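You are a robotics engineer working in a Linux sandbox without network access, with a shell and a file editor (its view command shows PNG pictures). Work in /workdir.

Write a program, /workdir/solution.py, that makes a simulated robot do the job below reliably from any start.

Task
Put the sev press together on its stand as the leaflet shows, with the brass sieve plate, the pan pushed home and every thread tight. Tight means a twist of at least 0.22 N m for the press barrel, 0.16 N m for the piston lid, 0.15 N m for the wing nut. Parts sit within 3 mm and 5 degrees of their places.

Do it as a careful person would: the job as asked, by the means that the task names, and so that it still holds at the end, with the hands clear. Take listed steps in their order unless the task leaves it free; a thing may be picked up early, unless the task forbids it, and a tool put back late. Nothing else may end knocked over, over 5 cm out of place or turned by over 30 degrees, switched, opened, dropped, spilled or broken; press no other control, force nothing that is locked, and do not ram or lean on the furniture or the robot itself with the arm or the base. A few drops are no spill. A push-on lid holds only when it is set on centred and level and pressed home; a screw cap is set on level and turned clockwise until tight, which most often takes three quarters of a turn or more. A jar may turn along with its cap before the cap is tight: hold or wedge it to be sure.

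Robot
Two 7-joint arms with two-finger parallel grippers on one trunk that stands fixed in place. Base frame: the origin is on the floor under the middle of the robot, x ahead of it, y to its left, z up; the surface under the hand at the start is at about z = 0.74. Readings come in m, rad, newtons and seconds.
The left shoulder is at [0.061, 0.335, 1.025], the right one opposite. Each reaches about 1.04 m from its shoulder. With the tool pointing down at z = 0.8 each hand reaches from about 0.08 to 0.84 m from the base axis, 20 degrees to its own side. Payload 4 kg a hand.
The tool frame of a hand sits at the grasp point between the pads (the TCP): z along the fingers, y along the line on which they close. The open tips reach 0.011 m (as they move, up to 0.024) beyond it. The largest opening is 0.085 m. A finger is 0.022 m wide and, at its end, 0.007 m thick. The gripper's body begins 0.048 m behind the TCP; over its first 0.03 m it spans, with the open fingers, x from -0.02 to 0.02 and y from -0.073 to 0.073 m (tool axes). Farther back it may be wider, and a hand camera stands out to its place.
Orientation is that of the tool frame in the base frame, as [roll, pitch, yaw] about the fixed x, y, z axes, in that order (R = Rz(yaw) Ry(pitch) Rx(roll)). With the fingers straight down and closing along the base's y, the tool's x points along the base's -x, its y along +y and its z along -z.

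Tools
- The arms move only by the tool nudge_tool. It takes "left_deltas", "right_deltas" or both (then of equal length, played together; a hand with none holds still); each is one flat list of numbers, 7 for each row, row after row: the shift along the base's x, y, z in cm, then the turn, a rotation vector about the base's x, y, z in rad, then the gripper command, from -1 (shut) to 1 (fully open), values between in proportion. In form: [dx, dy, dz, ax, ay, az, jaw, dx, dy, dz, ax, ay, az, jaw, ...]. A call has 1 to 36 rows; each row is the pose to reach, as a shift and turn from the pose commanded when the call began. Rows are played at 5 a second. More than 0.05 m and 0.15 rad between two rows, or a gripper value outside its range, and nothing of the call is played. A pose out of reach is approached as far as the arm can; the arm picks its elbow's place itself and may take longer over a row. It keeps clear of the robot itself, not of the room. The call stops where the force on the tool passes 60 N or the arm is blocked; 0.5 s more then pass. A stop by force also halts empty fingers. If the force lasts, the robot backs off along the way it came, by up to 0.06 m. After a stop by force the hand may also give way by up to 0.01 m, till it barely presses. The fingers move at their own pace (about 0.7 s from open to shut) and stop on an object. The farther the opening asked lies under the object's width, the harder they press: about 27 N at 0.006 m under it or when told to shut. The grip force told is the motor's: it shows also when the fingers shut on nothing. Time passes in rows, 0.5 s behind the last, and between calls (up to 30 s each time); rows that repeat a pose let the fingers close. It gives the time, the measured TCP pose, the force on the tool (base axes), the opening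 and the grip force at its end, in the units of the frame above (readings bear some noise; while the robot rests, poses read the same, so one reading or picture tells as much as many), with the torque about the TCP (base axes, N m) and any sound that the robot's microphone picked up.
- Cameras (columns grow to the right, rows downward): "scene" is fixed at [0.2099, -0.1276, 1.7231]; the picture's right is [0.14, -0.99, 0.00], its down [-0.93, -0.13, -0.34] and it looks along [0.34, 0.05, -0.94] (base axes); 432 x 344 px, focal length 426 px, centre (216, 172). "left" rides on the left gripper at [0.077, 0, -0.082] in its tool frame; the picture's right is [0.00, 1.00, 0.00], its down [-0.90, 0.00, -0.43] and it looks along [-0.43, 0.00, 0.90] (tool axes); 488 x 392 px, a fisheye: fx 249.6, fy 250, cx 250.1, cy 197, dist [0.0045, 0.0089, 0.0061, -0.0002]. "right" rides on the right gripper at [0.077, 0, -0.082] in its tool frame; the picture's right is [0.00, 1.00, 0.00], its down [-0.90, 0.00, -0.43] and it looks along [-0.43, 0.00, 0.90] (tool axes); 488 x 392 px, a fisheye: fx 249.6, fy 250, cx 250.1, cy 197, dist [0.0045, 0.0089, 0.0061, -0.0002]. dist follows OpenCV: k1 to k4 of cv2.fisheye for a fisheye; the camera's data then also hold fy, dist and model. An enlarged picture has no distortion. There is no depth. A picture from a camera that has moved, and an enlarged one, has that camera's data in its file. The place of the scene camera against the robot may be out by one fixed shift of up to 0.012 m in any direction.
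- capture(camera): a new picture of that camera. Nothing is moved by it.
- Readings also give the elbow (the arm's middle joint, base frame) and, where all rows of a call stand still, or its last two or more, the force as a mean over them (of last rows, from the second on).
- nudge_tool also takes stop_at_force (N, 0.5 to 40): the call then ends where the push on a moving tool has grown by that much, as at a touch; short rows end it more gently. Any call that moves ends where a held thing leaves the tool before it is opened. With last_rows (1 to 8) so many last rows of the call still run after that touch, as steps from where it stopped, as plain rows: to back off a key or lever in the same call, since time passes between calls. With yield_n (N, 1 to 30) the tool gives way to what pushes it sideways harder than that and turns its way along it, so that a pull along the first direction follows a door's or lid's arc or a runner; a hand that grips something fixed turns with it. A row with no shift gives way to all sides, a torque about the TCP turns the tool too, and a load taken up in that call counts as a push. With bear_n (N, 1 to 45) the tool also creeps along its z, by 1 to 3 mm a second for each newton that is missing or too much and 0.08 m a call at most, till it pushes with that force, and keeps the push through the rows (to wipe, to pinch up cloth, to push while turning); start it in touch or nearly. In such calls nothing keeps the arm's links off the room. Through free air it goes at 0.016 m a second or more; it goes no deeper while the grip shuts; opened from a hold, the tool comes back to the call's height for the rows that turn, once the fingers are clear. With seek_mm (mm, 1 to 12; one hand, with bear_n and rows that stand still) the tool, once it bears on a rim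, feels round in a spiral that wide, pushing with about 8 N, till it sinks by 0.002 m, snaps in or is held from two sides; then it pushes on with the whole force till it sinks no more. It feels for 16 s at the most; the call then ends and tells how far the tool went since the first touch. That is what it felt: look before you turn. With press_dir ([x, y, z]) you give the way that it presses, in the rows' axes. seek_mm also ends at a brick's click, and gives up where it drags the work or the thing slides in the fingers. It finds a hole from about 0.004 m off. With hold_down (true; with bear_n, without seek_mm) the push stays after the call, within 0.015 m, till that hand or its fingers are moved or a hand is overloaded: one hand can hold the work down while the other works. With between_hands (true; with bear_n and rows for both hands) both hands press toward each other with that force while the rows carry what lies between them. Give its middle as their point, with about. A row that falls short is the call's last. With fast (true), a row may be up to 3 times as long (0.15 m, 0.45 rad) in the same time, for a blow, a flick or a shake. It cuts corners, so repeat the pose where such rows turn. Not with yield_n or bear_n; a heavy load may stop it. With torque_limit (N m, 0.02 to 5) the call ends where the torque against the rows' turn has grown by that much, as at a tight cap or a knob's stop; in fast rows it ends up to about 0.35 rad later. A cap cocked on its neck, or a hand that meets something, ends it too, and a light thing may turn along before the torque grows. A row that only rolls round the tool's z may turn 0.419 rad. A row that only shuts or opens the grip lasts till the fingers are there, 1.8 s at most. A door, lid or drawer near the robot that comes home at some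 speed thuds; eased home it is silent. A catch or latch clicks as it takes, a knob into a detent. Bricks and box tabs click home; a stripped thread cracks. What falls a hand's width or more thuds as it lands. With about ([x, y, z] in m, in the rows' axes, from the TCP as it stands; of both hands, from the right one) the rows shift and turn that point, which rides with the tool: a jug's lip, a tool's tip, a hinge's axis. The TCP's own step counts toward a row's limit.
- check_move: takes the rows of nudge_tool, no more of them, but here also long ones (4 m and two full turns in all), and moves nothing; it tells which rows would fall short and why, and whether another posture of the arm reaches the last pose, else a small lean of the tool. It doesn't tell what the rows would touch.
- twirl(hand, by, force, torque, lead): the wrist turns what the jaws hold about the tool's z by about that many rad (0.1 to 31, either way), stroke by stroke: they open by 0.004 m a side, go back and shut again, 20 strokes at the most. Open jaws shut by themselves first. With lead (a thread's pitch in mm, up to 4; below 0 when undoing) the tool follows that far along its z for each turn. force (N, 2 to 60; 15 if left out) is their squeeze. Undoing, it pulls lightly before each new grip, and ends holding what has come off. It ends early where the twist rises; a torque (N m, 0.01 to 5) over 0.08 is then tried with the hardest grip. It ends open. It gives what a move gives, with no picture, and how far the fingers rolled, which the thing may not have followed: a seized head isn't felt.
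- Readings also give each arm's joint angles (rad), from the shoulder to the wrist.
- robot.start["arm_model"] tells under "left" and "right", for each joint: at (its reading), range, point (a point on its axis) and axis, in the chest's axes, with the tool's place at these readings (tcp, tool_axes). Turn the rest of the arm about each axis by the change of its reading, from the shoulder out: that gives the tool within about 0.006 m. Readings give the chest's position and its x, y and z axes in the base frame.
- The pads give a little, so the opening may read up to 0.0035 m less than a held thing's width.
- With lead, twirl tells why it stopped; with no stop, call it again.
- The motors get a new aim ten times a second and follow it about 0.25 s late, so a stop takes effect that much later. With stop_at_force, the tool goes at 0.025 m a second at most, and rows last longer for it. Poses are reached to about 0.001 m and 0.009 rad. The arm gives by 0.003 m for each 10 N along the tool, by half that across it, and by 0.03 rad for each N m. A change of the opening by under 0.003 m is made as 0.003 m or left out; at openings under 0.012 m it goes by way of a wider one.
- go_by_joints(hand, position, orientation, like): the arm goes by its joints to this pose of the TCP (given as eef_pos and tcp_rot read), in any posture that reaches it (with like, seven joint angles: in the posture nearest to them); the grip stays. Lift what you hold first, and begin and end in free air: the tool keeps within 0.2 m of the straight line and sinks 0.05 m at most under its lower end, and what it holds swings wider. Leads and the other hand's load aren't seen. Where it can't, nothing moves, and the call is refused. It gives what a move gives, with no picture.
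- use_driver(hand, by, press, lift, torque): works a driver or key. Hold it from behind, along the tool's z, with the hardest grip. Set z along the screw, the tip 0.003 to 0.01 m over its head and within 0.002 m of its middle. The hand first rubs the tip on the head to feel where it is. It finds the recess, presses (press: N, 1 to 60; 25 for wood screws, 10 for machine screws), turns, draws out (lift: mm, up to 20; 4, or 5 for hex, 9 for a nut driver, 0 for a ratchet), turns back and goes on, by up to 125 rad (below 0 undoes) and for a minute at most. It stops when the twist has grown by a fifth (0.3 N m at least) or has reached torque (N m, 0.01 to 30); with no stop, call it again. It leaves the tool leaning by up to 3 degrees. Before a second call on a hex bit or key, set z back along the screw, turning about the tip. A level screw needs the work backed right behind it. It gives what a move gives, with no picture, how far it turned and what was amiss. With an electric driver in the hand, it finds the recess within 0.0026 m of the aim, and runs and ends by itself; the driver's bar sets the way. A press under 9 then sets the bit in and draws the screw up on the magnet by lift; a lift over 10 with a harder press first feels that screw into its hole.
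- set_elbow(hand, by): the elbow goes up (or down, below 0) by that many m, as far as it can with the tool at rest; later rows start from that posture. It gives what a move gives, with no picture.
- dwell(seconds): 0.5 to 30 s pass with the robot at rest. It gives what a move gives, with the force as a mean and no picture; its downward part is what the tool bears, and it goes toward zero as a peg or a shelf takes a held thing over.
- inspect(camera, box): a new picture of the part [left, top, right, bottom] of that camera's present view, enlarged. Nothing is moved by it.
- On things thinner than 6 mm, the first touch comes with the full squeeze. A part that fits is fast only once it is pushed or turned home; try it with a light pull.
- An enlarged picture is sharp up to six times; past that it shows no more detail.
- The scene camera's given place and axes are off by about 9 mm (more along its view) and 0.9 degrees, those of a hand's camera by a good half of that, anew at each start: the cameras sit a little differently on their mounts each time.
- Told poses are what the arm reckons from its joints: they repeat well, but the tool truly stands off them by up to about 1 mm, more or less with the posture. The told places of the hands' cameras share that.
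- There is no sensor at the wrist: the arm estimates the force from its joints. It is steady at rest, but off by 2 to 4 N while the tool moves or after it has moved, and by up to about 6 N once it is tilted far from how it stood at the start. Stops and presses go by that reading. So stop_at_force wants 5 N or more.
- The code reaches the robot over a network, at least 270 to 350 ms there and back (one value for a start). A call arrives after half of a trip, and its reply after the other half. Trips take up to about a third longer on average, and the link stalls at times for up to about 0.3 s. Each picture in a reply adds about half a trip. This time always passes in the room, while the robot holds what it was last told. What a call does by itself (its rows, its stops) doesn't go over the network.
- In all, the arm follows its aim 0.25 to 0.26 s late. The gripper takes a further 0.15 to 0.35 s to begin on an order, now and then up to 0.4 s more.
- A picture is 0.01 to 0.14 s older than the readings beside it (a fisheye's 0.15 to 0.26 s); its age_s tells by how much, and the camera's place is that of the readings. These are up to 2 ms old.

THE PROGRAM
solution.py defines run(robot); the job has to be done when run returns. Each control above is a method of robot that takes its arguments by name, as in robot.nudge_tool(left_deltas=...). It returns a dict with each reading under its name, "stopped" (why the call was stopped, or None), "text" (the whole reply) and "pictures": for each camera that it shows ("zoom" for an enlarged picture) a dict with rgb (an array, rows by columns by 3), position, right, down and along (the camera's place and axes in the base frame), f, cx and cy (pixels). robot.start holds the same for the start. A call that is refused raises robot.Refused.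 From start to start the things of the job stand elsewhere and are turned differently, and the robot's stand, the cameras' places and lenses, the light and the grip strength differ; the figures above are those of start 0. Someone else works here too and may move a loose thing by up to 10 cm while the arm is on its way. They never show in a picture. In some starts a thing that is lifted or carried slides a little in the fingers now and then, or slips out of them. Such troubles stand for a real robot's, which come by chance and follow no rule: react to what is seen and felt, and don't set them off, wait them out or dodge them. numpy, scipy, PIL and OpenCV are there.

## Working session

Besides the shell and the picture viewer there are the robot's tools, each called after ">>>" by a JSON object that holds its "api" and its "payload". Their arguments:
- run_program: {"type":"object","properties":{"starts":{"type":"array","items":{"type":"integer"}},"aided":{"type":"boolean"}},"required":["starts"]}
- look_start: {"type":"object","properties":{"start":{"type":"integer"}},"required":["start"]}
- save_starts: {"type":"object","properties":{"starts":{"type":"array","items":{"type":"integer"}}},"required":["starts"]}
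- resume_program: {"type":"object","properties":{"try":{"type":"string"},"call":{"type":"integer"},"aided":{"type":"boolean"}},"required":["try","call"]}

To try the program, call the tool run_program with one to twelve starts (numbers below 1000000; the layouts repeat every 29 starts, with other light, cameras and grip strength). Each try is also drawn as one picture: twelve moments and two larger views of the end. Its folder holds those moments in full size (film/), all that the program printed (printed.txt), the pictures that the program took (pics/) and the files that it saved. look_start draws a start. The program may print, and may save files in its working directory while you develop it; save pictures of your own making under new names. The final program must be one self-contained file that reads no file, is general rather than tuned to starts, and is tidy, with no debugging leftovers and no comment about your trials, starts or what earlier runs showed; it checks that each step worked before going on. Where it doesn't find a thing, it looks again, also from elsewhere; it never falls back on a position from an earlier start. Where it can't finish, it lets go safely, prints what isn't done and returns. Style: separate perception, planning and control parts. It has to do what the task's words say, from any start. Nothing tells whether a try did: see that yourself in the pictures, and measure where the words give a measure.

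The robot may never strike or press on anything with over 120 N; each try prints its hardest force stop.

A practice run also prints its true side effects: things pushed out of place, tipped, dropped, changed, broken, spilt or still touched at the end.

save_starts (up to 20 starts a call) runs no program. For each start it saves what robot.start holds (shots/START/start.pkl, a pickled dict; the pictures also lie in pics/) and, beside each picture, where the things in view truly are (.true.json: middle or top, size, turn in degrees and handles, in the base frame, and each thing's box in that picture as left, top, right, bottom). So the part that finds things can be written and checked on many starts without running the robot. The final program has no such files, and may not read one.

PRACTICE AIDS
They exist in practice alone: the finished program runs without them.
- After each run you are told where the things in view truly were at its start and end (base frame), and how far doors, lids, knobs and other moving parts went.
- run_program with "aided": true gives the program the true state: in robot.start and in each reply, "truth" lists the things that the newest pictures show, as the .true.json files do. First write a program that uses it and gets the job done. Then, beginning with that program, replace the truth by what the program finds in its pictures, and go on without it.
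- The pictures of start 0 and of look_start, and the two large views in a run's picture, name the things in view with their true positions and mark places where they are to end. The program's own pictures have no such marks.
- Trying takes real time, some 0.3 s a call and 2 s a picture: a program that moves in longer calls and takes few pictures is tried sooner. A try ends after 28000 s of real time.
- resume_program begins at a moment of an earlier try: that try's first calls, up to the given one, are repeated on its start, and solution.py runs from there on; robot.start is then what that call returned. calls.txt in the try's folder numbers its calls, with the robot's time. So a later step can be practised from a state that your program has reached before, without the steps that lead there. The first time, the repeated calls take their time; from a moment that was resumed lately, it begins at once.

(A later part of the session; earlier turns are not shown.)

```bash
cd /workdir && sed -n 300,600p src/f_job.py; cat x/dev.py
```

```text
    def beside(self, arm, above):
        """A clear place near the one above a seat, where the press does not stand behind the held part."""
        inward = heading(arm.kinematics.shoulder - above[:3, 3])
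        tools = [shift(*(0.07 * level(inward + angle) + rise * Z)) @ above @ inverse(arm.in_hand)
                 for rise in (0.015, 0.05) for angle in (0, 0.8, -0.8)]
        return max(tools, key=lambda tool: (arm.kinematics.slack(tool) > 0,
                                            clearance(carried(arm.load, tool), self.obstacles(arm), 0.012)))

    def lower_onto_seat(self, part):
        base = self.things[SEATS[part.name].base]
        move = self.fetch(part, lambda: self.seat_ways(part))
        arm, (above, seated) = move.arm, move.way
        for spin in (0, 0, 0.04, -0.04):
            self.go(arm, self.beside(arm, above))
            self.check_hold(arm)
            goal = above @ turn(Z * spin)
            if not part.folds:
                held = arm.pose @ arm.in_hand
                goal[:3, :3] = (turn(swing(held[:3, 2], goal[:3, 2])) @ held)[:3, :3]
            tool = goal @ inverse(arm.in_hand)
            if arm.kinematics.slack(tool) < -0.004:
                raise Trouble(f"the {part.name} has turned in the fingers")
            self.go(arm, tool)
            view = arm.picture(above[:3, 3], min(0.065, 2 * part.shape.radius))
            tool = shift(*self.base_shift(base, view, arm)) @ tool
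            arm.slide(tool)
            if self.descend(arm, seated):
                return self.release(arm)
            arm.slide(tool, 0.005)
        raise Trouble(f"the {part.name} does not go onto its seat")

    @staticmethod
    def descend(arm, seated):
        """Lowers the held part until it touches; tells whether it has come down to its seat, and
        near where that was seen."""
        def height():
            return (arm.pose @ arm.in_hand)[2, 3] - seated[2, 3]

        start = arm.pose
        touched = arm.feel(shift(z=-height() - 0.014) @ start, 6.0, 0.001)
        dbg('descend', height(), arm.reading('contact_force'), arm.reply['stopped'])
        if not touched:
            raise Trouble(f"the {arm.held.name} met nothing where its seat should be")
        if height() > 0.0022 and arm.gripping:
            arm.seek()
            dbg('seek', height(), (arm.pose - start)[:2, 3])
        if not arm.gripping:
            raise Trouble(f"the {arm.held.name} has slipped out")
        return height() <= 0.0022 and np.linalg.norm((arm.pose - start)[:2, 3]) < 0.003

    def press_plate(self, plate):
        """Presses the plate down with the fingertips, which also tells whether it lies flat."""
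        plate.pose = self.seat_of(plate, True)
        top = plate.shape.high[2]
        arm, (_, down) = self.stroke(plunges(plate.pose, top, 0.0, 0.035, (0, 0.15, -0.15)), 0.0, [plate])
        arm.feel(down @ shift(z=0.006), 7.0, 0.001)
        depth = apply(inverse(down), arm.pose[:3, 3])[2]
        dbg('plate depth', depth)
        self.back_off(arm, 0.035)
        if depth > 0.004:
            plate.pose = None
        if not -0.0025 < depth < 0.004:
            raise Trouble("the sieve plate does not lie flat in the cup")

    def screw(self, part, height, width):
        """Screws the barrel or the lid down, gripping it at a height. The hand creeps up as it
        works, so it is set back on that height for each turn. Past the thread's end the fingers
        slip at their hardest grip, and less torque is asked with each turn."""
        arm, (_, down) = self.stroke(plunges(part.pose, height, width, 0.03), width + 0.018)
        travel = max(self.misfit(part)[0][2], 0.0)
        turns, tight = 0.0, False
        while not tight and turns < travel / THREAD_PITCH + 5:
            roll = turn(Z * heading((inverse(down) @ arm.pose)[:, 0]))
            tool = down @ shift(z=min(travel, THREAD_PITCH * turns)) @ roll
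            dbg('creep', apply(inverse(tool), arm.pose[:3, 3]), arm.opening)
            if arm.opening < width + 0.004:
                arm.set_jaw(width + 0.012)
            if arm.feel(tool) and arm.pose[2, 3] > tool[2, 3] + 0.004:
                raise Trouble(f"the hand met something on its way to the {part.name}")
            torque = float(np.interp(turns - travel / THREAD_PITCH, (0.5, 3.0), TIGHTENING))
            turned, tight = arm.twirl(2 * np.pi, torque, THREAD_PITCH / MM)
            dbg('twirl', turned, torque, tight, arm.reply['stopped'], arm.reply.get('strokes'))
            turns += max(turned / (2 * np.pi), 0.3)
        self.back_off(arm)
        part.pose = self.seat_of(part, True)
        if not tight:
            raise Trouble(f"the {part.name} does not get tight")

    def find_square(self, lid):
        top, views = apply(lid.pose, 0.063 * Z), []
        for _ in range(3):
            views.append(self.look(top, 0.02, views, distance=0.16, at=lid))
        lid.pose = lid.pose @ turn(Z * square_turn(lid.pose, views))
        dbg('square', lid.pose, views=views, items=[lid.body])

    def wind_nut(self, nut):
        """Screws the nut down by half turns. The pads take its hub, with the wings between them."""
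        width, wide = 0.0152, 0.05
        upright = upright_over(self.things["lid"].pose, nut.pose)
        arm, (_, tool) = self.stroke(plunges(upright, 0.005, width, 0.015)[::6], wide)
        if arm.feel(tool):
            raise Trouble("the hand met something on its way to the wing nut")
        idle, roll, tight = arm.resting_twist(), arm.kinematics.roll, False
        for _ in range(18):
            if roll(tool) > 1.0:
                tool = arm.spin(tool, -np.pi)[0]
            if not arm.grip(width):
                raise Trouble("the fingers did not get hold of the wing nut")
            tool, stopped = arm.spin(tool, 1.6 - roll(tool), 0.07, 0.001, torque_limit=0.35)
            dbg('wind', stopped, arm.twist, arm.opening)
            if stopped:
                tool, tight = arm.tighten(tool, NUT_TIGHTENING, idle)
            arm.set_jaw(wide)
            if tight:
                break
        self.back_off(arm, 0.025)
        wings_lag = 0.4
        nut.pose = shift(*self.seat_of(nut, True)[:3, 3]) @ turn(Z * (heading(tool[:, 0]) + wings_lag))
        if not tight:
            raise Trouble("the wing nut does not get tight")

    def make_fast(self, part):
        if part.name == "pan":
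            self.push_pan_home(part)
        elif part.name == "sieve plate":
            self.press_plate(part)
        elif part.name == "barrel":
            self.screw(part, 0.04, 0.05)
        elif part.name == "lid":
            self.screw(part, 0.0145, 0.0594)
        elif part.name == "wing nut":
            self.wind_nut(part)
        if part.name in ("pan", "barrel", "lid", "wing nut") and not self.is_seen_home(part):
            raise Trouble(f"the {part.name} is not to be seen in its place")
        if part.name == "cup" and not self.is_home(part):
            raise Trouble("the cup is not home")

    def install(self, part):
        if not self.things["cup"].fitted:
            self.attempt(self.draw_stand_near, tries=2)
        by_touch = part.name == "sieve plate"
        if not (by_touch and self.is_set_on(part)):
            try:
                self.locate(part)
            finally:
                if part.pose is None:
                    part.pose = self.seat_of(part, False)
        if not self.is_set_on(part):
            if part.name == "crank":
                self.find_square(self.things["lid"])
            if part.name == "pan":
                self.slide_pan_in(part)
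            else:
                self.lower_onto_seat(part)
            dbg.save(self, part.name + ' on')
            if not by_touch and not (self.confirm(part) and self.is_set_on(part)):
                raise Trouble(f"the {part.name} does not sit on its seat")
        self.make_fast(part)
        part.pose = shift(*(self.seat_of(part, True) - part.pose)[:3, 3] / 2) @ part.pose
        part.fitted = True

    def set_upright(self, part, lean):
        """Takes the leaning press by its top (the barrel's rim, the stud or the nut on it) and
        brings it upright."""
        lid, crank, nut = (self.things[name] for name in ("lid", "crank", "wing nut"))
        height, width, bearer = 0.069, 0.05, self.stand
        if part is lid:
            height, width, bearer = 0.074, 0.01, nut if self.is_set_on(nut) else lid
        top = apply(part.pose, height * Z)
        aside = shift(*(apply(lean, top) - top))
        place = shift(*top) @ turn(Z * heading(bearer.pose[:, 0]))
        strokes = [[aside @ above, aside @ down, down] for above, down in plunges(place, 0.0, width, 0.025)[::6]]
        arm, (_, leaning, upright) = self.stroke(strokes, width + 0.03, [part, *(part is lid) * (crank, nut)])
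        if arm.feel(leaning):
            raise Trouble("the hand met something on its way to the top of the press")
        arm.set_jaw(width - 0.01)
        arm.feel(upright, 15.0, 0.001)
        arm.set_jaw(width + 0.03)
        self.back_off(arm, 0.025)

    def review(self):
        """Finds the stand again, and sees to it that the press stands upright in it."""
        before = self.stand.pose
        try:
            self.locate(self.stand)
            motion = self.stand.pose @ inverse(before)
        finally:
            self.stand.pose = before
        self.move_press(motion)
        barrel, lid = self.things["barrel"], self.things["lid"]
        parts = [barrel, lid] if lid.fitted or barrel.fitted and self.is_set_on(lid) else [barrel]
        while barrel.fitted:
            lean = self.lean_of(parts)
            if angle_between(lean[:3, 2], Z) < 0.025:
                return
            if not self.straightenings:
                raise Trouble("the press leans")
            print("Setting the press upright.")
            self.straightenings -= 1
            self.set_upright(parts[-1], lean)

    def lean_of(self, parts):
        """Looks how the parts on the cup lean against the stand, and notes them as they should stand."""
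        stand, views = self.stand, []
        for _ in range(2):
            views.append(self.look(apply(stand.pose, 0.124 * Z), 0.075, views, distance=0.27, slant=0.7, at=parts[-1]))
        seen = refine(stand.shape, stand.pose, views, (2.5, 1.5, 1), self.bodies(stand), STILL)
        self.move_press(shift(*(seen - stand.pose)[:3, 3]))
        dbg('stored', [((part.pose - stand.pose)[:2, 3] * 1e3).round(1).tolist() + [round(np.degrees(angle_between(part.pose[:3, 2], Z)), 1)] for part in parts])
        for part in {*parts, *self.fitted()} - {self.things["pan"]}:
            part.pose = upright_over(stand.pose, part.pose)
        lean = press_lean(stand.pose, [part.body for part in parts], views)
        dbg('lean', f'{np.degrees(angle_between(lean[:3, 2], Z)):.1f}deg', views=views, items=[(parts[-1].shape, lean @ parts[-1].pose)])
        return lean

    def check_all(self):
        """Looks at the finished press; a part that is no longer home counts as not fitted."""
        self.review()
        for name in ("pan", "crank", "wing nut"):
            part = self.things[name]
            part.fitted = self.is_seen_home(part)

    def attempt(self, step, *arguments, tries):
        """Does a step, letting go and starting it again after trouble; tells whether it got done."""
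        for count in range(tries):
            if count and step == self.install and self.things["cup"].fitted:
                self.attempt(self.review, tries=1)
            try:
                step(*arguments)
                return True
            except Exception as trouble:
                print(f"Trouble: {trouble}.")
                dbg.fault(trouble)
                dbg.save(self, 'trouble')
            try:
                self.let_go()
            except Exception as trouble:
                print(f"Trouble while letting go: {trouble}.")
                dbg.fault(trouble)
        return False

    def fitted(self):
        return [self.things[name] for name in ORDER if self.things[name].fitted]

    def missing(self):
        return [self.things[name] for name in ORDER if not self.things[name].fitted]

    def assemble(self):
        """Tells whether all parts got fitted and passed the last check."""
        for tries in (24, 5):
            for part in self.missing():
                if not self.attempt(self.install, part, tries=tries):
                    return False
                dbg.save(self, part.name)
            if self.attempt(self.check_all, tries=3) and not self.missing():
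                return True
        return False

    def work(self):
        done = False
        if self.stand.pose is not None or self.attempt(self.take_stock, tries=2):
            dbg.save(self, 'stock')
            done = self.assemble()
        self.attempt(lambda: self.go(self.active, self.active.rest), tries=1)
        names = [part.name for part in self.missing()] or ["the last check"]
        print("The press is assembled." if done else f"Not done: {', '.join(names)}.")


def run(robot):
    Job(robot).work()
import pickle,sys,time,os,traceback,builtins
np.set_printoptions(suppress=True,precision=4,linewidth=200)
LOG=open('log.txt','a',buffering=1)
JLOG=open('joints.txt','a',buffering=1)
def print(*a,**k):
    builtins.print(*a,**k); builtins.print('>>',*a,file=LOG)
NAMES={'stand':'press stand','large board':'cup and plate board','small board':'barrel board','leaflet':'press leaflet','pan':'catch pan','cup':'lugged cup','sieve plate':'brass sieve plate','slot plate':'steel slot plate','barrel':'press barrel','lid':'piston lid','crank':'crank','wing nut':'wing nut'}
class Spy:
    job=None
    def __init__(s,robot): s.robot=robot; s.start=robot.start; s.n=0; s.Refused=robot.Refused; s.truth={t['name']:t for t in robot.start.get('truth') or []}; dbg.spy=s; s.busy=set()
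    def __getattr__(s,n):
        f=getattr(s.robot,n)
        if not callable(f): return f
        def g(**k):
            try: r=f(**k)
            finally: s.n+=1
            s.last=r
            side=k.get('hand') or ('left' if 'left_deltas' in k else 'right' if 'right_deltas' in k else None)
            if side and s.job:
                a=s.job.arms[side=='right']; old,a.reply=a.reply,r; J=a.joints; N=np.array(a.kinematics.joints(a.pose)); de=np.linalg.norm(a.kinematics.posture(a.pose)[0]-a.reading('elbow'))
                builtins.print(s.n,side[0],n[:5],len(k.get(side+'_deltas',[]))//7,'J',J.round(2),'N',N.round(2),'de',round(de,2),'p',a.pose[:3,3].round(2),'z',a.pose[:3,2].round(2),file=JLOG); a.reply=old
            if s.job:
                for a in s.job.arms:
                    if a.held: s.busy.add(NAMES[a.held.name])
            for t in r.get('truth') or []:
                o=s.truth.get(t['name']); s.truth[t['name']]=t
                if o and t['name'] not in s.busy and np.linalg.norm(np.subtract(o['centre'],t['centre']))>.006: dbg('MOVED',t['name'],np.subtract(t['centre'],o['centre']),'yaw',o['yaw'],t['yaw'],'tilt',o['tilt'],t['tilt'])
                s.busy.discard(t['name'])
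            return r
        return g
def save(job,name,**extra):
    spy=job.arms[0].robot
    st=dict(n=spy.n,edge=job.edge,active=job.arms.index(job.active),things={k:(t.pose,t.fitted) for k,t in job.things.items()},extra=extra,
        arms=[dict(cam=vars(a.camera),jaw=a.jaw,held=a.held and a.held.name,in_hand=a.in_hand,grasp=a.grasp and vars(a.grasp),reply={k:v for k,v in a.reply.items() if k not in('pictures','truth')}) for a in job.arms],
        start={k:v for k,v in spy.first.items() if k!='truth'})
    pickle.dump(st,open(f'{spy.n}.pkl','wb')); dbg('==',name,f'cpu {time.process_time():.0f} rss {__import__("resource").getrusage(0).ru_maxrss//1000}',f"clock {job.active.reply.get('clock')}")
def load(robot,path):
    st=pickle.load(open(path,'rb')); spy=Spy(robot); spy.start=spy.first=st['start']; spy.n=st['n']; job=spy.job=Job(spy)
    for k,(p,f) in st['things'].items(): job.things[k].pose,job.things[k].fitted=p,f
    for a,d in zip(job.arms,st['arms']):
        vars(a.camera).update(d['cam']); a.jaw=d['jaw']; a.held=d['held'] and job.things[d['held']]; a.in_hand=d['in_hand']; a.reply=d['reply']; a.grasp=d.get('grasp') and Grasp(**{k.replace('grounded','press'):v for k,v in d['grasp'].items()})
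    job.active=job.arms[st['active']]; job.edge=st.get('edge') or job.things['small board'].pose[0,3]-.385
    r=spy.dwell(seconds=.5)
    for a in job.arms: a.reply=r
    return job,st['extra']
def fresh(robot):
    spy=Spy(robot); spy.first=robot.start; spy.job=Job(spy); return spy.job
def draw(view,items,name,sc=1.5):
    im=cv2.resize(view.raw,None,fx=sc,fy=sc,interpolation=cv2.INTER_CUBIC)
    for k,(shape,pose) in enumerate(items[:1]):
        e=shape.seen_from(apply(inverse(pose),view.eye))
        e=e.take(view.sees(apply(pose,e.points),items[:k]+items[k+1:]))
        for u,o,c in zip((view.project(apply(pose,e.points))+0.5)*sc-0.5,e.outline,e.contour):
            cv2.circle(im,(int(u[0]*16),int(u[1]*16)),12,(255,0,255) if o else (0,200,255) if c else (255,60,0),-1,cv2.LINE_AA,4)
    cv2.imwrite(name+'.jpg',im[...,::-1])
def dbg(*a,views=(),items=()):
    out=[]; first=None; spy=dbg.spy; th=spy.job and next((spy.job.things[x] for x in a if isinstance(x,str) and x in spy.job.things),None)
    c=th.shape.centre if th else np.zeros(3)
    for x in a:
        if isinstance(x,np.ndarray) and x.shape==(4,4):
            if first is None:
                first=x; out.append(f'at{(apply(x,c)*1e3).round().astype(int)} tilt{np.degrees(angle_between(x[:3,2],Z)):.0f} yaw{np.degrees(heading(x[:,0])):.0f}')
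                t=th and spy.truth.get(NAMES[th.name])
                if t: out.append(f"err{((apply(x,c)-t['centre'])*1e3).round().astype(int)} T{t['tilt']},{t['yaw']:.0f}")
            else: out.append(f'd{((apply(first,c)-apply(x,c))*1e3).round(1)} {np.degrees(th.turn_between(first,x) if th else 0):.1f}deg')
        elif isinstance(x,np.ndarray): out.append(str((x*1e3).round(1) if np.abs(x).max()<.15 else x.round(2)))
        elif isinstance(x,Move):
            lean=lambda p:np.degrees(angle_between((p@x.grasp.tool)[:3,2],-Z)); out.append(f'{x.arm.side} c{x.cost:.1f} lean {lean(x.source):.0f}>{lean(x.way[0]):.0f} w{x.grasp.width*1e3:.0f} o{x.opening*1e3:.0f}')
        elif isinstance(x,(float,np.floating)): out.append(f'{x*1e3:.1f}mm' if abs(x)<.09 else f'{x:.2f}')
        elif x is not None: out.append(str(x)[:300 if a[0]=='seek' else 90])
    builtins.print(spy.n,*out,file=LOG)
    for k,v in enumerate(views): draw(v,list(items),f'v{spy.n}_{a[0].replace(" ","")}{k}')
dbg.save=save
dbg.fault=lambda t: isinstance(t,Trouble) or print('FAULT',traceback.format_exc())
def say(arm,tag=''):
    print(tag,'pos',(arm.pose[:3,3]*1e3).round(1),'F',arm.reading('contact_force'),'T',arm.reading('ft_torque'),'open',arm.opening,'|',arm.reply['stopped'])
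def run(robot):
    job=fresh(robot); job.work(); save(job,'end')
```

>>> {"api": "run_program", "payload": {"starts": [141,142], "aided": true}}

```text
start 141: the program ran to its end; ended at 1180 s after 388 calls; force stops 0; side effects: none; picture: runs/090_start141/film.png
truly, at the start (base frame, m): press stand middle [0.682, -0.067, 0.777], turned -83.0 degrees; catch pan middle [0.781, 0.219, 0.771], turned -24.0 degrees; lugged cup middle [0.664, 0.2, 0.762], turned -73.0 degrees; brass sieve plate middle [0.71, 0.109, 0.759], turned -91.0 degrees; crank middle [0.641, -0.272, 0.777], turned -51.0 degrees; press barrel middle [0.803, -0.209, 0.775], turned 116.0 degrees; piston lid middle [0.737, -0.302, 0.779], turned -120.0 degrees; wing nut middle [0.643, -0.431, 0.747], turned -158.0 degrees; barrel board middle [0.706, -0.28, 0.748], turned -90.0 degrees; cup and plate board middle [0.722, 0.169, 0.749], turned -91.0 degrees; steel slot plate middle [0.785, 0.108, 0.759], turned -91.0 degrees
truly, at the end (base frame, m): press stand middle [0.638, -0.07, 0.777], turned -83.0 degrees; catch pan middle [0.656, -0.068, 0.769], turned -83.0 degrees; lugged cup middle [0.666, -0.066, 0.808], turned -82.0 degrees; brass sieve plate middle [0.665, -0.066, 0.805], turned -106.0 degrees; crank middle [0.641, -0.272, 0.777], turned -51.0 degrees; press barrel middle [0.666, -0.066, 0.844], turned -118.0 degrees; piston lid middle [0.666, -0.066, 0.904], turned -179.0 degrees; wing nut middle [0.643, -0.431, 0.747], turned -158.0 degrees; steel slot plate middle [0.785, 0.108, 0.759], turned -91.0 degrees; cup and plate board middle [0.722, 0.169, 0.749], turned -91.0 degrees; barrel board middle [0.706, -0.28, 0.748], turned -90.0 degrees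; press leaflet middle [0.977, -0.061, 0.873], turned -87.0 degrees
Trouble: the right arm was stopped: stopped in row 4 (right hand): the held thing left the tool; the commanded pose is now the measured one.

start 142: the program ran to its end; ended at 1196 s after 401 calls; force stops 0; side effects: none; picture: runs/090_start142/film.png
truly, at the start (base frame, m): press stand middle [0.658, 0.005, 0.777], turned 171.0 degrees; catch pan middle [0.659, 0.275, 0.771], turned -90.0 degrees; lugged cup middle [0.515, 0.257, 0.762], turned -104.0 degrees; brass sieve plate middle [0.606, 0.16, 0.759], turned -90.0 degrees; crank middle [0.538, -0.255, 0.769], turned 173.0 degrees; press barrel middle [0.696, -0.167, 0.775], turned 129.0 degrees; piston lid middle [0.698, -0.336, 0.779], turned -3.0 degrees; wing nut middle [0.504, -0.305, 0.757], turned 127.0 degrees; cup and plate board middle [0.616, 0.22, 0.749], turned -90.0 degrees; barrel board middle [0.606, -0.228, 0.748], turned -99.0 degrees; steel slot plate middle [0.681, 0.16, 0.759], turned -90.0 degrees
truly, at the end (base frame, m): press stand middle [0.642, 0.003, 0.777], turned 173.0 degrees; catch pan middle [0.639, -0.014, 0.769], turned 173.0 degrees; lugged cup middle [0.638, -0.024, 0.808], turned 173.0 degrees; crank middle [0.538, -0.255, 0.769], turned 173.0 degrees; press barrel middle [0.638, -0.024, 0.844], turned -104.0 degrees; piston lid middle [0.638, -0.024, 0.904], turned 11.0 degrees; wing nut middle [0.505, -0.307, 0.757], turned 127.0 degrees; steel slot plate middle [0.681, 0.16, 0.759], turned -90.0 degrees; cup and plate board middle [0.616, 0.22, 0.749], turned -90.0 degrees; press leaflet middle [0.873, 0.01, 0.873], turned -93.0 degrees; barrel board middle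 [0.606, -0.228, 0.748], turned -99.0 degrees
Trouble: the left arm was stopped: stopped in row 6 (left hand): the held thing left the tool; the commanded pose is now the measured one.
```

```bash
cd /workdir; grep -E "stored|lean|short|unflip|>>|==" runs/090_start141/log.txt | cut -c1-220; echo; grep -E "stored|lean|short|unflip|>>|==" runs/090_start142/log.txt | cut -c1-220
```

```text
101 == stock cpu 116 rss 317 clock 306.0
121 plan pan 0 left c0.9 lean 15>15 w3 o25
141 == pan on cpu 123 rss 320 clock 415.5
158 == pan cpu 125 rss 320 clock 458.4
167 plan cup 0 left c0.4 lean 15>15 w58 o80
184 == cup on cpu 135 rss 327 clock 525.9
189 == cup cpu 136 rss 327 clock 534.4
193 plan sieve plate 0 left c0.3 lean 12>12 w49 o71
210 == sieve plate on cpu 138 rss 332 clock 574.6
215 == sieve plate cpu 138 rss 332 clock 590.0
221 plan barrel 1 right c0.8 lean 38>55 w50 o72
244 plan barrel 0 right c0.1 lean 0>0 w50 o72
260 == barrel on cpu 147 rss 338 clock 698.5
282 == barrel cpu 148 rss 338 clock 846.9
292 stored [[0.5, -0.7, np.float64(0.1)]]
292 lean 0.0deg
296 plan lid 1 right c0.9 lean 47>45 w59 o81
318 plan lid 0 right c0.2 lean 0>0 w59 o81
>> Trouble: the right arm was stopped: stopped in row 4 (right hand): the held thing left the tool; the commanded pose is now the measured one.
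328 == trouble cpu 160 rss 339 clock 954.5
338 stored [[0.0, 0.0, np.float64(0.0)]]
338 lean 0.0deg
342 plan lid 0 right c0.3 lean 0>0 w59 o81
359 == lid on cpu 166 rss 339 clock 1020.0
378 == lid cpu 167 rss 339 clock 1158.0
388 stored [[0.0, 0.0, np.float64(0.0)], [0.1, -0.0, np.float64(0.0)]]
388 lean 0.0deg
388 == end cpu 169 rss 339 clock 1179.2

98 == stock cpu 120 rss 314 clock 292.0
119 plan pan 0 left c0.6 lean 0>18 w3 o25
139 == pan on cpu 126 rss 322 clock 397.7
154 == pan cpu 128 rss 322 clock 434.9
163 plan cup 0 left c0.3 lean 0>0 w58 o80
>> Trouble: the left arm was stopped: stopped in row 6 (left hand): the held thing left the tool; the commanded pose is now the measured one.
173 == trouble cpu 138 rss 322 clock 485.1
182 plan cup 0 left c0.3 lean 0>0 w58 o80
198 == cup on cpu 149 rss 328 clock 544.8
202 == cup cpu 149 rss 328 clock 549.6
206 plan sieve plate 0 left c0.2 lean 0>0 w49 o71
223 == sieve plate on cpu 151 rss 334 clock 586.3
228 == sieve plate cpu 151 rss 334 clock 608.0
232 plan barrel 1 right c0.6 lean 47>45 w50 o72
256 plan barrel 0 right c0.1 lean 0>0 w50 o72
272 == barrel on cpu 160 rss 341 clock 704.3
296 == barrel cpu 161 rss 341 clock 854.2
305 stored [[-0.2, 0.4, np.float64(0.1)]]
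305 lean 1.0deg
309 plan lid 2 right c0.3 lean 0>25 w59 o81
327 plan lid 1 left c1.3 lean 45>55 w59 o81
355 plan lid 0 right c0.2 lean 0>0 w59 o81
373 == lid on cpu 183 rss 357 clock 1039.2
392 == lid cpu 184 rss 357 clock 1176.3
401 stored [[0.0, 0.0, np.float64(0.0)], [-0.2, -0.3, np.float64(0.0)]]
401 lean 0.5deg
401 == end cpu 185 rss 357 clock 1195.1
```

```bash
cd /workdir && awk '$2=="r"' runs/090_start142/joints.txt | tail -60 | cut -c1-200; sed -n 255,345p runs/088_start142/calls.txt | cut -c1-160
```

```text
287 r nudge 6 J [ 0.49  0.95  0.02  0.78 -0.02  1.41 -0.43] N [ 0.49  0.95  0.    0.77  0.    1.41 -0.44] de 0.0 p [ 0.64 -0.02  0.91] z [ 0.01  0.   -1.  ]
288 r nudge 3 J [ 0.48  1.01  0.04  0.46 -0.03  1.68 -0.47] N [ 0.47  1.01  0.    0.46 -0.    1.67 -0.48] de 0.0 p [ 0.66 -0.03  0.97] z [-0.  0. -1.]
290 r nudge 15 J [ 0.44  0.77 -0.28  1.02  0.2   1.37  0.89] N [0.56 0.75 0.   1.03 0.   1.36 1.01] de 0.04 p [ 0.56 -0.01  0.96] z [ 0.01  0.   -1.  ]
292 r nudge 5 J [ 0.68  0.89 -0.17  0.8   0.47  1.67  1.02] N [0.74 0.88 0.   0.81 0.35 1.64 1.08] de 0.03 p [ 0.56 -0.02  0.97] z [ 0.1  -0.37 -0.92]
294 r nudge 17 J [ 0.4   0.9   0.03  0.75 -0.06  1.61 -0.37] N [ 0.39  0.9   0.    0.75 -0.04  1.61 -0.38] de 0.0 p [ 0.62 -0.09  0.96] z [-0.12 -0.01 -0.99]
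295 r nudge 5 J [ 0.32  0.95  0.08  0.67 -0.21  1.67 -0.79] N [ 0.3   0.95  0.    0.67 -0.15  1.66 -0.82] de 0.0 p [ 0.63 -0.11  0.95] z [-0.18  0.1  -0.98]
297 r nudge 8 J [ 0.64  1.1   0.07  0.47 -0.06  1.57 -0.61] N [ 0.63  1.1   0.    0.47 -0.    1.56 -0.63] de 0.0 p [0.62 0.08 0.91] z [ 0.    0.01 -1.  ]
299 r nudge 9 J [ 0.32  1.05 -0.    0.6  -0.3   1.76 -0.86] N [ 0.32  1.05  0.    0.6  -0.3   1.76 -0.86] de 0.01 p [ 0.6  -0.06  0.93] z [-0.34  0.19 -0.92]
301 r nudge 4 J [ 0.29  0.82  0.09  0.77 -0.24  1.67 -1.02] N [ 0.26  0.82  0.    0.76 -0.17  1.67 -1.05] de 0.0 p [ 0.62 -0.13  1.01] z [-0.14  0.14 -0.98]
303 r nudge 17 J [ 0.56  0.86 -0.16  0.67  0.19  1.71  0.39] N [0.62 0.85 0.   0.68 0.08 1.71 0.43] de 0.02 p [ 0.57 -0.    1.01] z [-0.03 -0.12 -0.99]
304 r nudge 5 J [ 0.66  0.94 -0.2   0.53  0.31  1.82  0.83] N [0.71 0.93 0.   0.54 0.15 1.81 0.89] de 0.02 p [0.55 0.03 1.01] z [-0.01 -0.2  -0.98]
306 r nudge 12 J [-0.02  0.78 -0.17  1.2   0.13  1.18  0.89] N [ 0.07  0.77  0.    1.21 -0.    1.17  0.98] de 0.03 p [ 0.64 -0.29  0.9 ] z [-0.  0. -1.]
308 r nudge 8 J [-0.15  1.15  0.01  0.45 -0.    1.54  0.42] N [-0.15  1.15  0.    0.45  0.    1.54  0.41] de 0.01 p [ 0.75 -0.43  0.88] z [-0.01 -0.   -1.  ]
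310 r nudge 1 J [-0.15  1.15  0.01  0.46 -0.    1.54  0.42] N [-0.15  1.14  0.    0.47  0.01  1.53  0.41] de 0.01 p [ 0.75 -0.43  0.88] z [-0.   -0.01 -1.  ]
311 r nudge 18 J [-0.13  1.06 -0.31  0.87  0.28  1.25  1.98] N [-0.02  1.03  0.    0.88  0.    1.23  2.12] de 0.05 p [ 0.72 -0.35  0.82] z [-0. -0. -1.]
313 r nudge 1 J [-0.13  1.06 -0.31  0.87  0.28  1.25  1.98] N [-0.02  1.04  0.    0.88  0.    1.23  2.11] de 0.05 p [ 0.72 -0.34  0.82] z [-0. -0. -1.]
315 r nudge 23 J [-0.14  1.11 -0.3   0.91  0.3   1.16  1.98] N [-0.02  1.09  0.    0.92  0.    1.14  2.12] de 0.05 p [ 0.72 -0.35  0.78] z [-0. -0. -1.]
316 r nudge 1 J [-0.14  1.11 -0.3   0.92  0.3   1.14  1.98] N [-0.03  1.08  0.    0.93 -0.    1.12  2.13] de 0.05 p [ 0.72 -0.35  0.78] z [ 0.01  0.   -1.  ]
317 r nudge 6 J [-0.14  1.08 -0.31  0.89  0.29  1.21  1.99] N [-0.03  1.05  0.    0.9  -0.    1.19  2.13] de 0.05 p [ 0.72 -0.35  0.81] z [ 0.  0. -1.]
318 r nudge 20 J [ 0.77  0.86  0.03  1.22 -0.12  1.49 -0.19] N [ 0.76  0.86  0.    1.22 -0.11  1.49 -0.21] de 0.0 p [0.38 0.01 0.87] z [-0.37 -0.21 -0.91]
319 r nudge 3 J [ 0.78  0.94  0.03  1.27 -0.12  1.35 -0.18] N [ 0.76  0.94  0.    1.27 -0.1   1.35 -0.2 ] de 0.0 p [0.37 0.01 0.8 ] z [-0.37 -0.21 -0.91]
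321 r nudge 24 J [ 0.78  0.97  0.02  1.29 -0.12  1.3  -0.18] N [ 0.77  0.97  0.    1.28 -0.1   1.29 -0.19] de 0.0 p [0.38 0.02 0.78] z [-0.35 -0.21 -0.91]
322 r nudge 1 J [ 0.78  0.97  0.02  1.29 -0.12  1.3  -0.18] N [ 0.77  0.97  0.    1.28 -0.1   1.29 -0.19] de 0.0 p [0.38 0.02 0.78] z [-0.35 -0.21 -0.91]
323 r nudge 6 J [ 0.77  0.95  0.03  1.18 -0.11  1.42 -0.18] N [ 0.76  0.95  0.    1.18 -0.09  1.42 -0.2 ] de 0.0 p [0.39 0.03 0.82] z [-0.35 -0.21 -0.91]
324 r nudge 4 J [ 0.71  0.48  0.06  1.8  -0.04  0.87 -0.11] N [ 0.68  0.48  0.    1.8  -0.    0.86 -0.14] de 0.0 p [ 0.4  -0.06  0.89] z [-0.  0. -1.]
326 r nudge 8 J [ 0.9   0.47 -0.17  1.82  0.11  0.86  0.18] N [1.02 0.46 0.   1.83 0.01 0.85 0.28] de 0.03 p [0.28 0.03 0.88] z [ 0.01 -0.   -1.  ]
328 r nudge 16 J [ 0.14  0.14  0.34  1.67 -0.05  1.35  0.2 ] N [-0.14  0.14  0.    1.66 -0.    1.35  0.14] de 0.01 p [ 0.42 -0.38  1.06] z [-0.  0. -1.]
357 r nudge 1 J [ 0.15  0.14  0.34  1.67 -0.05  1.35  0.2 ] N [-0.14  0.14  0.    1.66 -0.    1.34  0.14] de 0.01 p [ 0.42 -0.38  1.06] z [-0.  0. -1.]
358 r nudge 15 J [ 0.72  0.69  0.02  1.57 -0.02  0.89  0.09] N [0.7  0.69 0.   1.57 0.   0.89 0.07] de 0.0 p [ 0.45 -0.    0.84] z [-0. -0. -1.]
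359 r nudge 1 J [ 0.71  0.72  0.02  1.6  -0.02  0.83  0.09] N [ 0.7   0.72  0.    1.6  -0.    0.82  0.08] de 0.0 p [ 0.45 -0.    0.82] z [-0.  0. -1.]
361 r nudge 1 J [ 0.71  0.72  0.02  1.59 -0.02  0.83  0.1 ] N [0.7  0.72 0.   1.59 0.   0.83 0.08] de 0.0 p [ 0.45 -0.    0.82] z [ 0. -0. -1.]
363 r nudge 23 J [ 0.71  0.8   0.01  1.63 -0.02  0.71  0.09] N [ 0.7   0.8   0.    1.63 -0.    0.71  0.08] de 0.0 p [ 0.45 -0.    0.77] z [ 0.01  0.01 -1.  ]
364 r nudge 1 J [ 0.71  0.8   0.01  1.63 -0.02  0.71  0.09] N [ 0.7   0.8   0.    1.63 -0.    0.71  0.08] de 0.0 p [ 0.45 -0.    0.77] z [ 0.01  0.01 -1.  ]
365 r nudge 6 J [ 0.73  0.74  0.04  1.61 -0.04  0.78  0.12] N [ 0.7   0.74  0.    1.61 -0.    0.78  0.08] de 0.0 p [ 0.45 -0.    0.8 ] z [ 0.01  0.01 -1.  ]
366 r nudge 9 J [ 0.56  0.74  0.14  1.12 -0.09  1.3  -0.  ] N [ 0.49  0.74  0.    1.11  0.01  1.3  -0.07] de 0.01 p [ 0.58 -0.06  0.94] z [-0.   -0.01 -1.  ]
368 r nudge 3 J [ 0.53  0.94  0.14  0.74 -0.11  1.45 -0.01] N [ 0.49  0.94  0.    0.74  0.    1.45 -0.07] de 0.01 p [ 0.64 -0.02  0.93] z [ 0.01  0.   -1.  ]
370 r nudge 1 J [ 0.52  0.94  0.13  0.75 -0.12  1.45 -0.01] N [ 0.48  0.94  0.    0.74 -0.01  1.45 -0.06] de 0.01 p [ 0.64 -0.02  0.93] z [ 0.    0.01 -1.  ]
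371 r nudge 36 J [ 0.53  0.95  0.13  0.8  -0.11  1.39 -0.01] N [ 0.48  0.95  0.    0.79 -0.    1.39 -0.06] de 0.01 p [ 0.64 -0.02  0.9 ] z [ 0.01  0.01 -1.  ]
372 r nudge 1 J [ 0.53  0.95  0.13  0.8  -0.11  1.39 -0.01] N [ 0.48  0.95  0.    0.79 -0.    1.39 -0.06] de 0.01 p [ 0.64 -0.02  0.9 ] z [ 0.01  0.01 -1.  ]
373 r nudge 6 J [ 0.52  0.93  0.13  0.7  -0.11  1.51 -0.02] N [ 0.48  0.93  0.    0.69 -0.    1.5  -0.06] de 0.01 p [ 0.64 -0.02  0.95] z [ 0.01  0.01 -1.  ]
374 r nudge 8 J [ 0.61  0.93  0.05  0.44 -0.04  1.76  0.2 ] N [ 0.6   0.93  0.    0.45 -0.    1.76  0.19] de 0.0 p [0.59 0.04 1.03] z [ 0.  0. -1.]
376 r nudge 8 J [ 0.41  0.87  0.16  0.57 -0.13  1.7  -0.33] N [ 0.37  0.88  0.    0.57 -0.01  1.7  -0.37] de 0.01 p [ 0.65 -0.1   1.02] z [-0.    0.01 -1.  ]
378 r nudge 1 J [ 0.41  0.87  0.16  0.57 -0.13  1.7  -0.33] N [ 0.37  0.88  0.    0.57 -0.    1.7  -0.37] de 0.01 p [ 0.65 -0.1   1.02] z [-0.  0. -1.]
379 r nudge 8 J [ 0.52  0.95  0.1   0.71 -0.08  1.48 -0.22] N [ 0.49  0.95  0.    0.71  0.    1.48 -0.26] de 0.0 p [ 0.64 -0.02  0.93] z [-0.   -0.01 -1.  ]
380 r nudge 15 J [ 0.52  0.96  0.1   0.78 -0.08  1.4  -0.22] N [ 0.49  0.96  0.    0.78  0.    1.4  -0.26] de 0.0 p [ 0.64 -0.02  0.9 ] z [ 0. -0. -1.]
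381 r twirl 0 J [ 0.49  0.96  0.03  0.78 -0.03  1.4  -0.24] N [ 0.48  0.96  0.    0.78 -0.    1.4  -0.25] de 0.0 p [ 0.64 -0.02  0.9 ] z [-0.  0. -1.]
382 r nudge 1 J [ 0.5   0.96  0.03  0.79 -0.02  1.39 -0.24] N [ 0.49  0.96  0.    0.79  0.    1.39 -0.25] de 0.0 p [ 0.64 -0.02  0.9 ] z [ 0. -0. -1.]
383 r twirl 0 J [ 0.49  0.96  0.    0.81  0.    1.38 -0.26] N [ 0.49  0.96  0.    0.8   0.01  1.38 -0.26] de 0.01 p [ 0.64 -0.02  0.9 ] z [ 0.01 -0.   -1.  ]
384 r nudge 1 J [ 0.48  0.96 -0.    0.79  0.    1.38 -0.25] N [ 0.48  0.96  0.    0.8  -0.    1.38 -0.25] de 0.01 p [ 0.64 -0.02  0.9 ] z [ 0.  0. -1.]
385 r twirl 0 J [ 0.47  0.97 -0.03  0.79  0.02  1.39 -0.26] N [ 0.48  0.97  0.    0.79 -0.01  1.39 -0.25] de 0.01 p [ 0.64 -0.02  0.9 ] z [-0.01  0.   -1.  ]
386 r nudge 1 J [ 0.48  0.97 -0.02  0.79  0.02  1.39 -0.26] N [ 0.49  0.97  0.    0.79  0.    1.38 -0.26] de 0.01 p [ 0.64 -0.02  0.9 ] z [ 0. -0. -1.]
387 r twirl 0 J [ 0.49  0.96  0.02  0.8  -0.02  1.38 -0.49] N [ 0.49  0.96  0.    0.8   0.    1.38 -0.5 ] de 0.0 p [ 0.64 -0.02  0.9 ] z [ 0. -0. -1.]
388 r nudge 6 J [ 0.49  0.94  0.03  0.7  -0.02  1.5  -0.49] N [ 0.49  0.94  0.    0.7   0.    1.5  -0.5 ] de 0.0 p [ 0.64 -0.02  0.94] z [ 0. -0. -1.]
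389 r nudge 5 J [ 0.38  0.87  0.02  0.6  -0.02  1.67 -0.36] N [ 0.37  0.87  0.    0.6  -0.    1.67 -0.37] de 0.0 p [ 0.65 -0.1   1.02] z [-0.  0. -1.]
391 r nudge 8 J [ 0.58  0.93 -0.09  0.5   0.08  1.71  0.15] N [0.61 0.92 0.   0.51 0.01 1.71 0.17] de 0.01 p [0.59 0.04 1.01] z [ 0. -0. -1.]
393 r nudge 4 J [ 0.61  0.82 -0.06  1.04  0.04  1.28 -0.14] N [ 0.64  0.82  0.    1.04 -0.    1.28 -0.11] de 0.01 p [0.55 0.03 0.91] z [-0.  0. -1.]
395 r nudge 17 J [ 0.63  0.78  0.26  1.13 -0.4   1.23 -1.63] N [ 0.51  0.78  0.    1.12 -0.21  1.2  -1.75] de 0.03 p [0.56 0.02 0.92] z [-0.05  0.19 -0.98]
397 r nudge 9 J [ 0.56  0.56  0.35  1.26 -0.39  1.31 -1.74] N [ 0.36  0.55  0.    1.25 -0.19  1.27 -1.88] de 0.04 p [ 0.55 -0.08  1.01] z [-0.    0.2  -0.98]
399 r nudge 17 J [ 0.59  0.72  0.01  0.93  0.03  1.52 -0.31] N [ 0.59  0.72  0.    0.93  0.03  1.52 -0.31] de 0.01 p [ 0.55 -0.01  1.01] z [-0.   -0.04 -1.  ]
400 r nudge 12 J [ 0.66  0.93 -0.18  0.55  0.29  1.81  0.83] N [0.71 0.92 0.   0.56 0.15 1.79 0.88] de 0.02 p [0.55 0.03 1.01] z [ 0.   -0.19 -0.98]
255 687.7 s nudge_tool
256 690.0 s nudge_tool
257 690.3 s inspect
258 692.1 s nudge_tool
259 692.4 s inspect
260 693.6 s nudge_tool
261 697.9 s nudge_tool
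262 699.3 s nudge_tool
263 700.9 s nudge_tool
264 705.1 s nudge_tool
265 709.2 s nudge_tool
266 717.2 s nudge_tool
267 719.3 s nudge_tool
268 721.1 s nudge_tool
269 722.6 s nudge_tool
270 722.9 s inspect
271 726.7 s nudge_tool
272 727.0 s inspect
273 733.4 s nudge_tool
274 736.8 s nudge_tool
275 742.0 s set_elbow
276 743.5 s nudge_tool
277 744.9 s set_elbow
278 745.2 s capture
279 761.4 s nudge_tool
280 772.0 s nudge_tool
281 774.4 s nudge_tool
282 776.8 s nudge_tool
283 782.5 s nudge_tool
284 788.1 s nudge_tool
285 793.7 s nudge_tool
286 799.3 s nudge_tool
287 802.0 s set_elbow
288 806.2 s nudge_tool
289 808.2 s set_elbow
290 809.7 s nudge_tool
291 810.0 s inspect
292 815.6 s nudge_tool
293 817.7 s nudge_tool
294 820.2 s nudge_tool
295 822.0 s nudge_tool
296 824.0 s nudge_tool
297 828.2 s nudge_tool
298 829.7 s set_elbow
299 830.0 s inspect
300 834.0 s nudge_tool
301 834.3 s inspect
302 836.2 s nudge_tool
303 837.6 s set_elbow
304 837.9 s inspect
305 841.5 s nudge_tool
306 842.9 s set_elbow
307 843.2 s inspect
308 849.7 s nudge_tool
309 853.0 s nudge_tool
310 858.2 s set_elbow
311 859.7 s nudge_tool
312 861.0 s set_elbow
313 861.3 s capture
314 877.4 s nudge_tool
315 888.0 s nudge_tool
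316 890.4 s nudge_tool
317 892.8 s nudge_tool
318 898.4 s nudge_tool
319 904.0 s nudge_tool
320 909.6 s nudge_tool
321 915.2 s nudge_tool
322 917.4 s set_elbow
323 921.7 s nudge_tool
324 927.1 s set_elbow
325 928.6 s nudge_tool
326 928.9 s inspect
327 934.7 s nudge_tool
328 936.9 s nudge_tool
329 938.8 s nudge_tool
330 941.0 s set_elbow
331 957.0 s nudge_tool
332 968.4 s nudge_tool
333 970.6 s nudge_tool
334 972.8 s nudge_tool
335 978.4 s nudge_tool
336 984.0 s nudge_tool
337 989.8 s nudge_tool
338 995.4 s nudge_tool
339 997.1 s set_elbow
340 1001.6 s nudge_tool
341 1003.0 s set_elbow
342 1004.4 s nudge_tool
343 1005.9 s set_elbow
344 1009.5 s nudge_tool
345 1011.7 s set_elbow
```

```bash
cd /workdir && ls runs/088_start142 | head; cat runs/088_start142/printed.txt | uniq -c | head -30; cat old.py; cat t38.py; cat off.py; cat x/r9.py; cat t36.py
```

```text
calls.txt
film
film.png
pics
printed.txt
solution.py
      1 Trouble: the cup does not go onto its seat.
      1 Trouble: the right arm was stopped: stopped in row 4 (right hand): the held thing left the tool; the commanded pose is now the measured one.
     20 Trouble: the right arm fell short.
      1 Looking for the lid.
      4 Trouble: the right arm fell short.
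      1 Setting the press upright.
      4 Trouble: the right arm fell short.
      1 Setting the press upright.
      1 Trouble: no hand can get there.
      1 Setting the press upright.
      1 Trouble: no hand can get there.
      1 Setting the press upright.
      1 Trouble: no hand can get there.
      1 Setting the press upright.
      1 Trouble: no hand can get there.
      1 Setting the press upright.
      1 Trouble: no hand can get there.
      1 Setting the press upright.
      1 Trouble: no hand can get there.
      1 Setting the press upright.
      1 Trouble: no hand can get there.
      1 Setting the press upright.
      1 Trouble: no hand can get there.
      1 Setting the press upright.
      1 Trouble: no hand can get there.
      1 Setting the press upright.
      1 Trouble: no hand can get there.
      1 Setting the press upright.
      1 Trouble: no hand can get there.
      1 Setting the press upright.
from off import *
P=builtins.print
class Try:
    def __init__(s,name,near):
        s.d=d='/workdir/runs/'+name
        s.calls=[int(l.split()[0]) for l in open(d+'/calls.txt') if l.split()[-1] in('inspect','capture')]
        s.pics=sorted((f for f in glob.glob(d+'/pics/*.json') if '/000_' not in f),key=lambda f:int(f.split('/')[-1].split('_')[0]))
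        class R: Refused=KeyError; start=pickle.load(open('/workdir/shots/%s/start.pkl'%name.split('start')[1],'rb'))
        s.spy=Spy(R()); s.spy.first=s.spy.start; s.job=s.spy.job=job=Job(s.spy); s.T=T=job.things
        s.cams=cams={a.side:a.camera for a in job.arms}; c=s.calls
        cams['left'].balance(s.raw(c[0])['rgb']); cams['right'].balance(s.raw(c[2])['rgb'])
        for side,ns in (('right',c[4:12]),('left',c[12:20])):
            V=[s.view(n,side) for n in ns[:6]]; pads=[]
            for n,o in zip(ns[6:],(.06,.02)):
                v=s.view(n,side,o); v.blockers=[]; pads.append((v,Shape(pad_prisms(o),1.5),v.tool))
            show(side,job.stand,fit_camera(job.stand,V,np.array(near),cams[side],pads))
        s.O=O=[s.view(c[0],'left'),s.view(c[1],'left'),s.view(c[2],'right'),s.view(c[3],'right')]
        job.edge=front_edge(O); T['leaflet'].pose=find_leaflet(T['leaflet'].shape,O)[1]
    def raw(s,n):
        f=s.pics[s.calls.index(n)]; p=json.load(open(f)); p['rgb']=cv2.imread(f[:-4]+'png')[...,::-1].copy(); return p
    def view(s,n,side,o=.085): return View(s.raw(n),s.cams[side],o)
    def boards(s,*centres):
        for b,c in zip(s.job.boards,centres):
            b.pose=recognise(b,s.O,np.array([*c,.745]))[1]; b.pose=max(b.twins(b.pose),key=lambda t:t[0,0]); b.pose[2,3]=TABLE
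    def fit(s,count):
        for n in ORDER[:count]:
            t=s.T[n]; t.pose=s.job.seat_of(t,True)@turn(Z*np.pi/2*(n=='cup')); t.fitted=True
def show(tag,th,fit):
    sc,q=fit; P(tag,round(sc/th.match,2),(apply(q,th.shape.centre)*1e3).round(1),'tilt',np.degrees(angle_between(q[:3,2],Z)).round(1),'yaw',np.degrees(heading(q[:,0])).round(1))
from old import *
t=Try('088_start141',[.682,-.067,.777]); T=t.T; stand=T['stand']; barrel=T['barrel']
for ns in((320,323),):
    f=recognise(stand,[t.view(n,'right',.065) for n in ns],np.array([.639,-.069,.777])); show('stand',stand,f); stand.pose=f[1]
stand.pose=turn(swing(stand.pose[:3,2],Z),stand.centre)@stand.pose
t.fit(4); P(barrel.centre)
for ns in((326,329),(339,342),(351,354)):
    V=[t.view(n,'right',.08) for n in ns]
    lean=press_lean(stand.pose,[barrel.body],V); P(ns,np.degrees(rotvec_between(np.eye(4),lean)@stand.pose[:3,1]))
    q=refine(barrel.shape,barrel.pose,V,(3,2,1.5,1),t.job.bodies(barrel)); show('  free',barrel,(agreement(barrel.shape,q,V,t.job.bodies(barrel)),q))
    P('  ',[round(agreement(barrel.shape,turn(stand.pose[:3,1]*np.radians(a),apply(stand.pose,.066*Z))@barrel.pose,V,(),.0012),2) for a in np.arange(-4,4.1,1)])
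    show('  stand',stand,polish(stand,V,stand.pose,t.job.bodies(stand)))
from lib import *
exec(open('/workdir/x/dev.py').read())
class Dummy:
    Refused=KeyError
    def __init__(s,st): s.start=st['start']; s.r=dict(st['arms'][0]['reply']); s.r.update({k:v for k,v in st['arms'][1]['reply'].items() if k.startswith('right')})
    def dwell(s,**k): return s.r
def offline(path): return load(Dummy(pickle.load(open(path,'rb'))),path)[0]
import json
import glob
def oldview(job,d,n):
    calls=[int(l.split()[0]) for l in open(d+'/calls.txt') if l.split()[-1] in('inspect','capture')]
    pics=sorted((f for f in glob.glob(d+'/pics/*.json') if '/000_' not in f),key=lambda f:int(f.split('/')[-1].split('_')[0]))
    if len(calls)!=len(pics): print('count',len(calls),len(pics))
    f=pics[calls.index(n)]; p=json.load(open(f)); p['rgb']=cv2.imread(f[:-4]+'png')[...,::-1].copy()
    return lambda arm,opening=.07: View(p,job.arms[arm].camera,opening)
def run(robot):
    job,_=load(robot,'/workdir/s134.pkl')
    for a in job.arms: a.jaw=a.opening
    job.active=job.arms[0]; job.drawn=True
    job.survey(); job.review()
    job.things['crank'].pose=None; job.things['crank'].pose=shift(.5,-.237,.75)
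    job.work(); save(job,'end')
from off import *
d='/workdir/runs/085_start134'
calls=[int(l.split()[0]) for l in open(d+'/calls.txt') if l.split()[-1] in('inspect','capture')]
pics=sorted((f for f in glob.glob(d+'/pics/*.json') if '/000_' not in f),key=lambda f:int(f.split('/')[-1].split('_')[0]))
def raw(n):
    f=pics[calls.index(n)]; p=json.load(open(f)); p['rgb']=cv2.imread(f[:-4]+'png')[...,::-1].copy(); return p
class R:
    Refused=KeyError; start=pickle.load(open('/workdir/shots/134/start.pkl','rb'))
spy=Spy(R()); spy.first=spy.start; job=spy.job=Job(spy); T=job.things; stand=job.stand
cams={a.side:a.camera for a in job.arms}
cams['left'].balance(raw(4)['rgb']); cams['right'].balance(raw(9)['rgb'])
def view(n,side,o=.085): return View(raw(n),cams[side],o)
def show(tag,th,fit):
    sc,q=fit; builtins.print(tag,round(sc/th.match,2),(apply(q,th.shape.centre)*1e3).round(1),'tilt',np.degrees(angle_between(q[:3,2],Z)).round(1),'yaw',np.degrees(heading(q[:,0])).round(1))
if __name__=='__main__':
    for side,ns,ps in (('right',(13,15,17,20,23,25),(27,29)),('left',(34,36,38,40,43,45),(47,49))):
        V=[view(n,side) for n in ns]; pads=[]
        for n,o in zip(ps,(.06,.02)):
            v=view(n,side,o); v.blockers=[]; pads.append((v,Shape(pad_prisms(o),1.5),v.tool))
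        show(side,stand,fit_camera(stand,V,np.array([.65,-.065,.777]),cams[side],pads))
    O=[view(4,'left'),view(6,'left'),view(9,'right'),view(11,'right')]
    job.edge=front_edge(O); T['leaflet'].pose=find_leaflet(T['leaflet'].shape,O)[1]
    for b,c in zip(job.boards,([.617,.173,.745],[.606,-.28,.745])):
        b.pose=recognise(b,O,np.array(c))[1]; b.pose[2,3]=TABLE; show(b.name,b,(0,b.pose))
    f=recognise(stand,[view(n,'left',.013) for n in (396,399)],np.array([.633,-.068,.777])); show('stand',stand,f); stand.pose=f[1]
    for n in ORDER[:5]:
        t=T[n]; t.pose=job.seat_of(t,True)@turn(Z*np.pi/2*(n=='cup')); t.fitted=True
    T['slot plate'].pose=shift(.682,.113,.757)
    O=[view(414,'left',.013),view(416,'left',.013),view(419,'right'),view(421,'right')]
    nut,crank=T['wing nut'],T['crank']
    f=recognise(nut,O[2:3],np.array([.58,-.424,.747])); show('nut',nut,f); nut.pose=f[1]
    for g in sightings(crank,O,job.area,job.bodies(crank,*job.boards)): show('guess',crank,(0,g))
    ims=[]
    for ns in ((423,),(423,425),(427,429),(429,)):
        V=[view(n,'right') for n in ns]; t=time.time()
        f=recognise(crank,V,np.array([.465,-.187,.76]),job.bodies(crank)); show(f'crank {ns} {time.time()-t:.1f}s',crank,f)
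        if len(ns)==2: ims+=[overlay(v,[(crank.shape,f[1])]) for v in V]; crank.pose=f[1]
    mont(ims,2)
    spy.n=394; save(job,'x')
```

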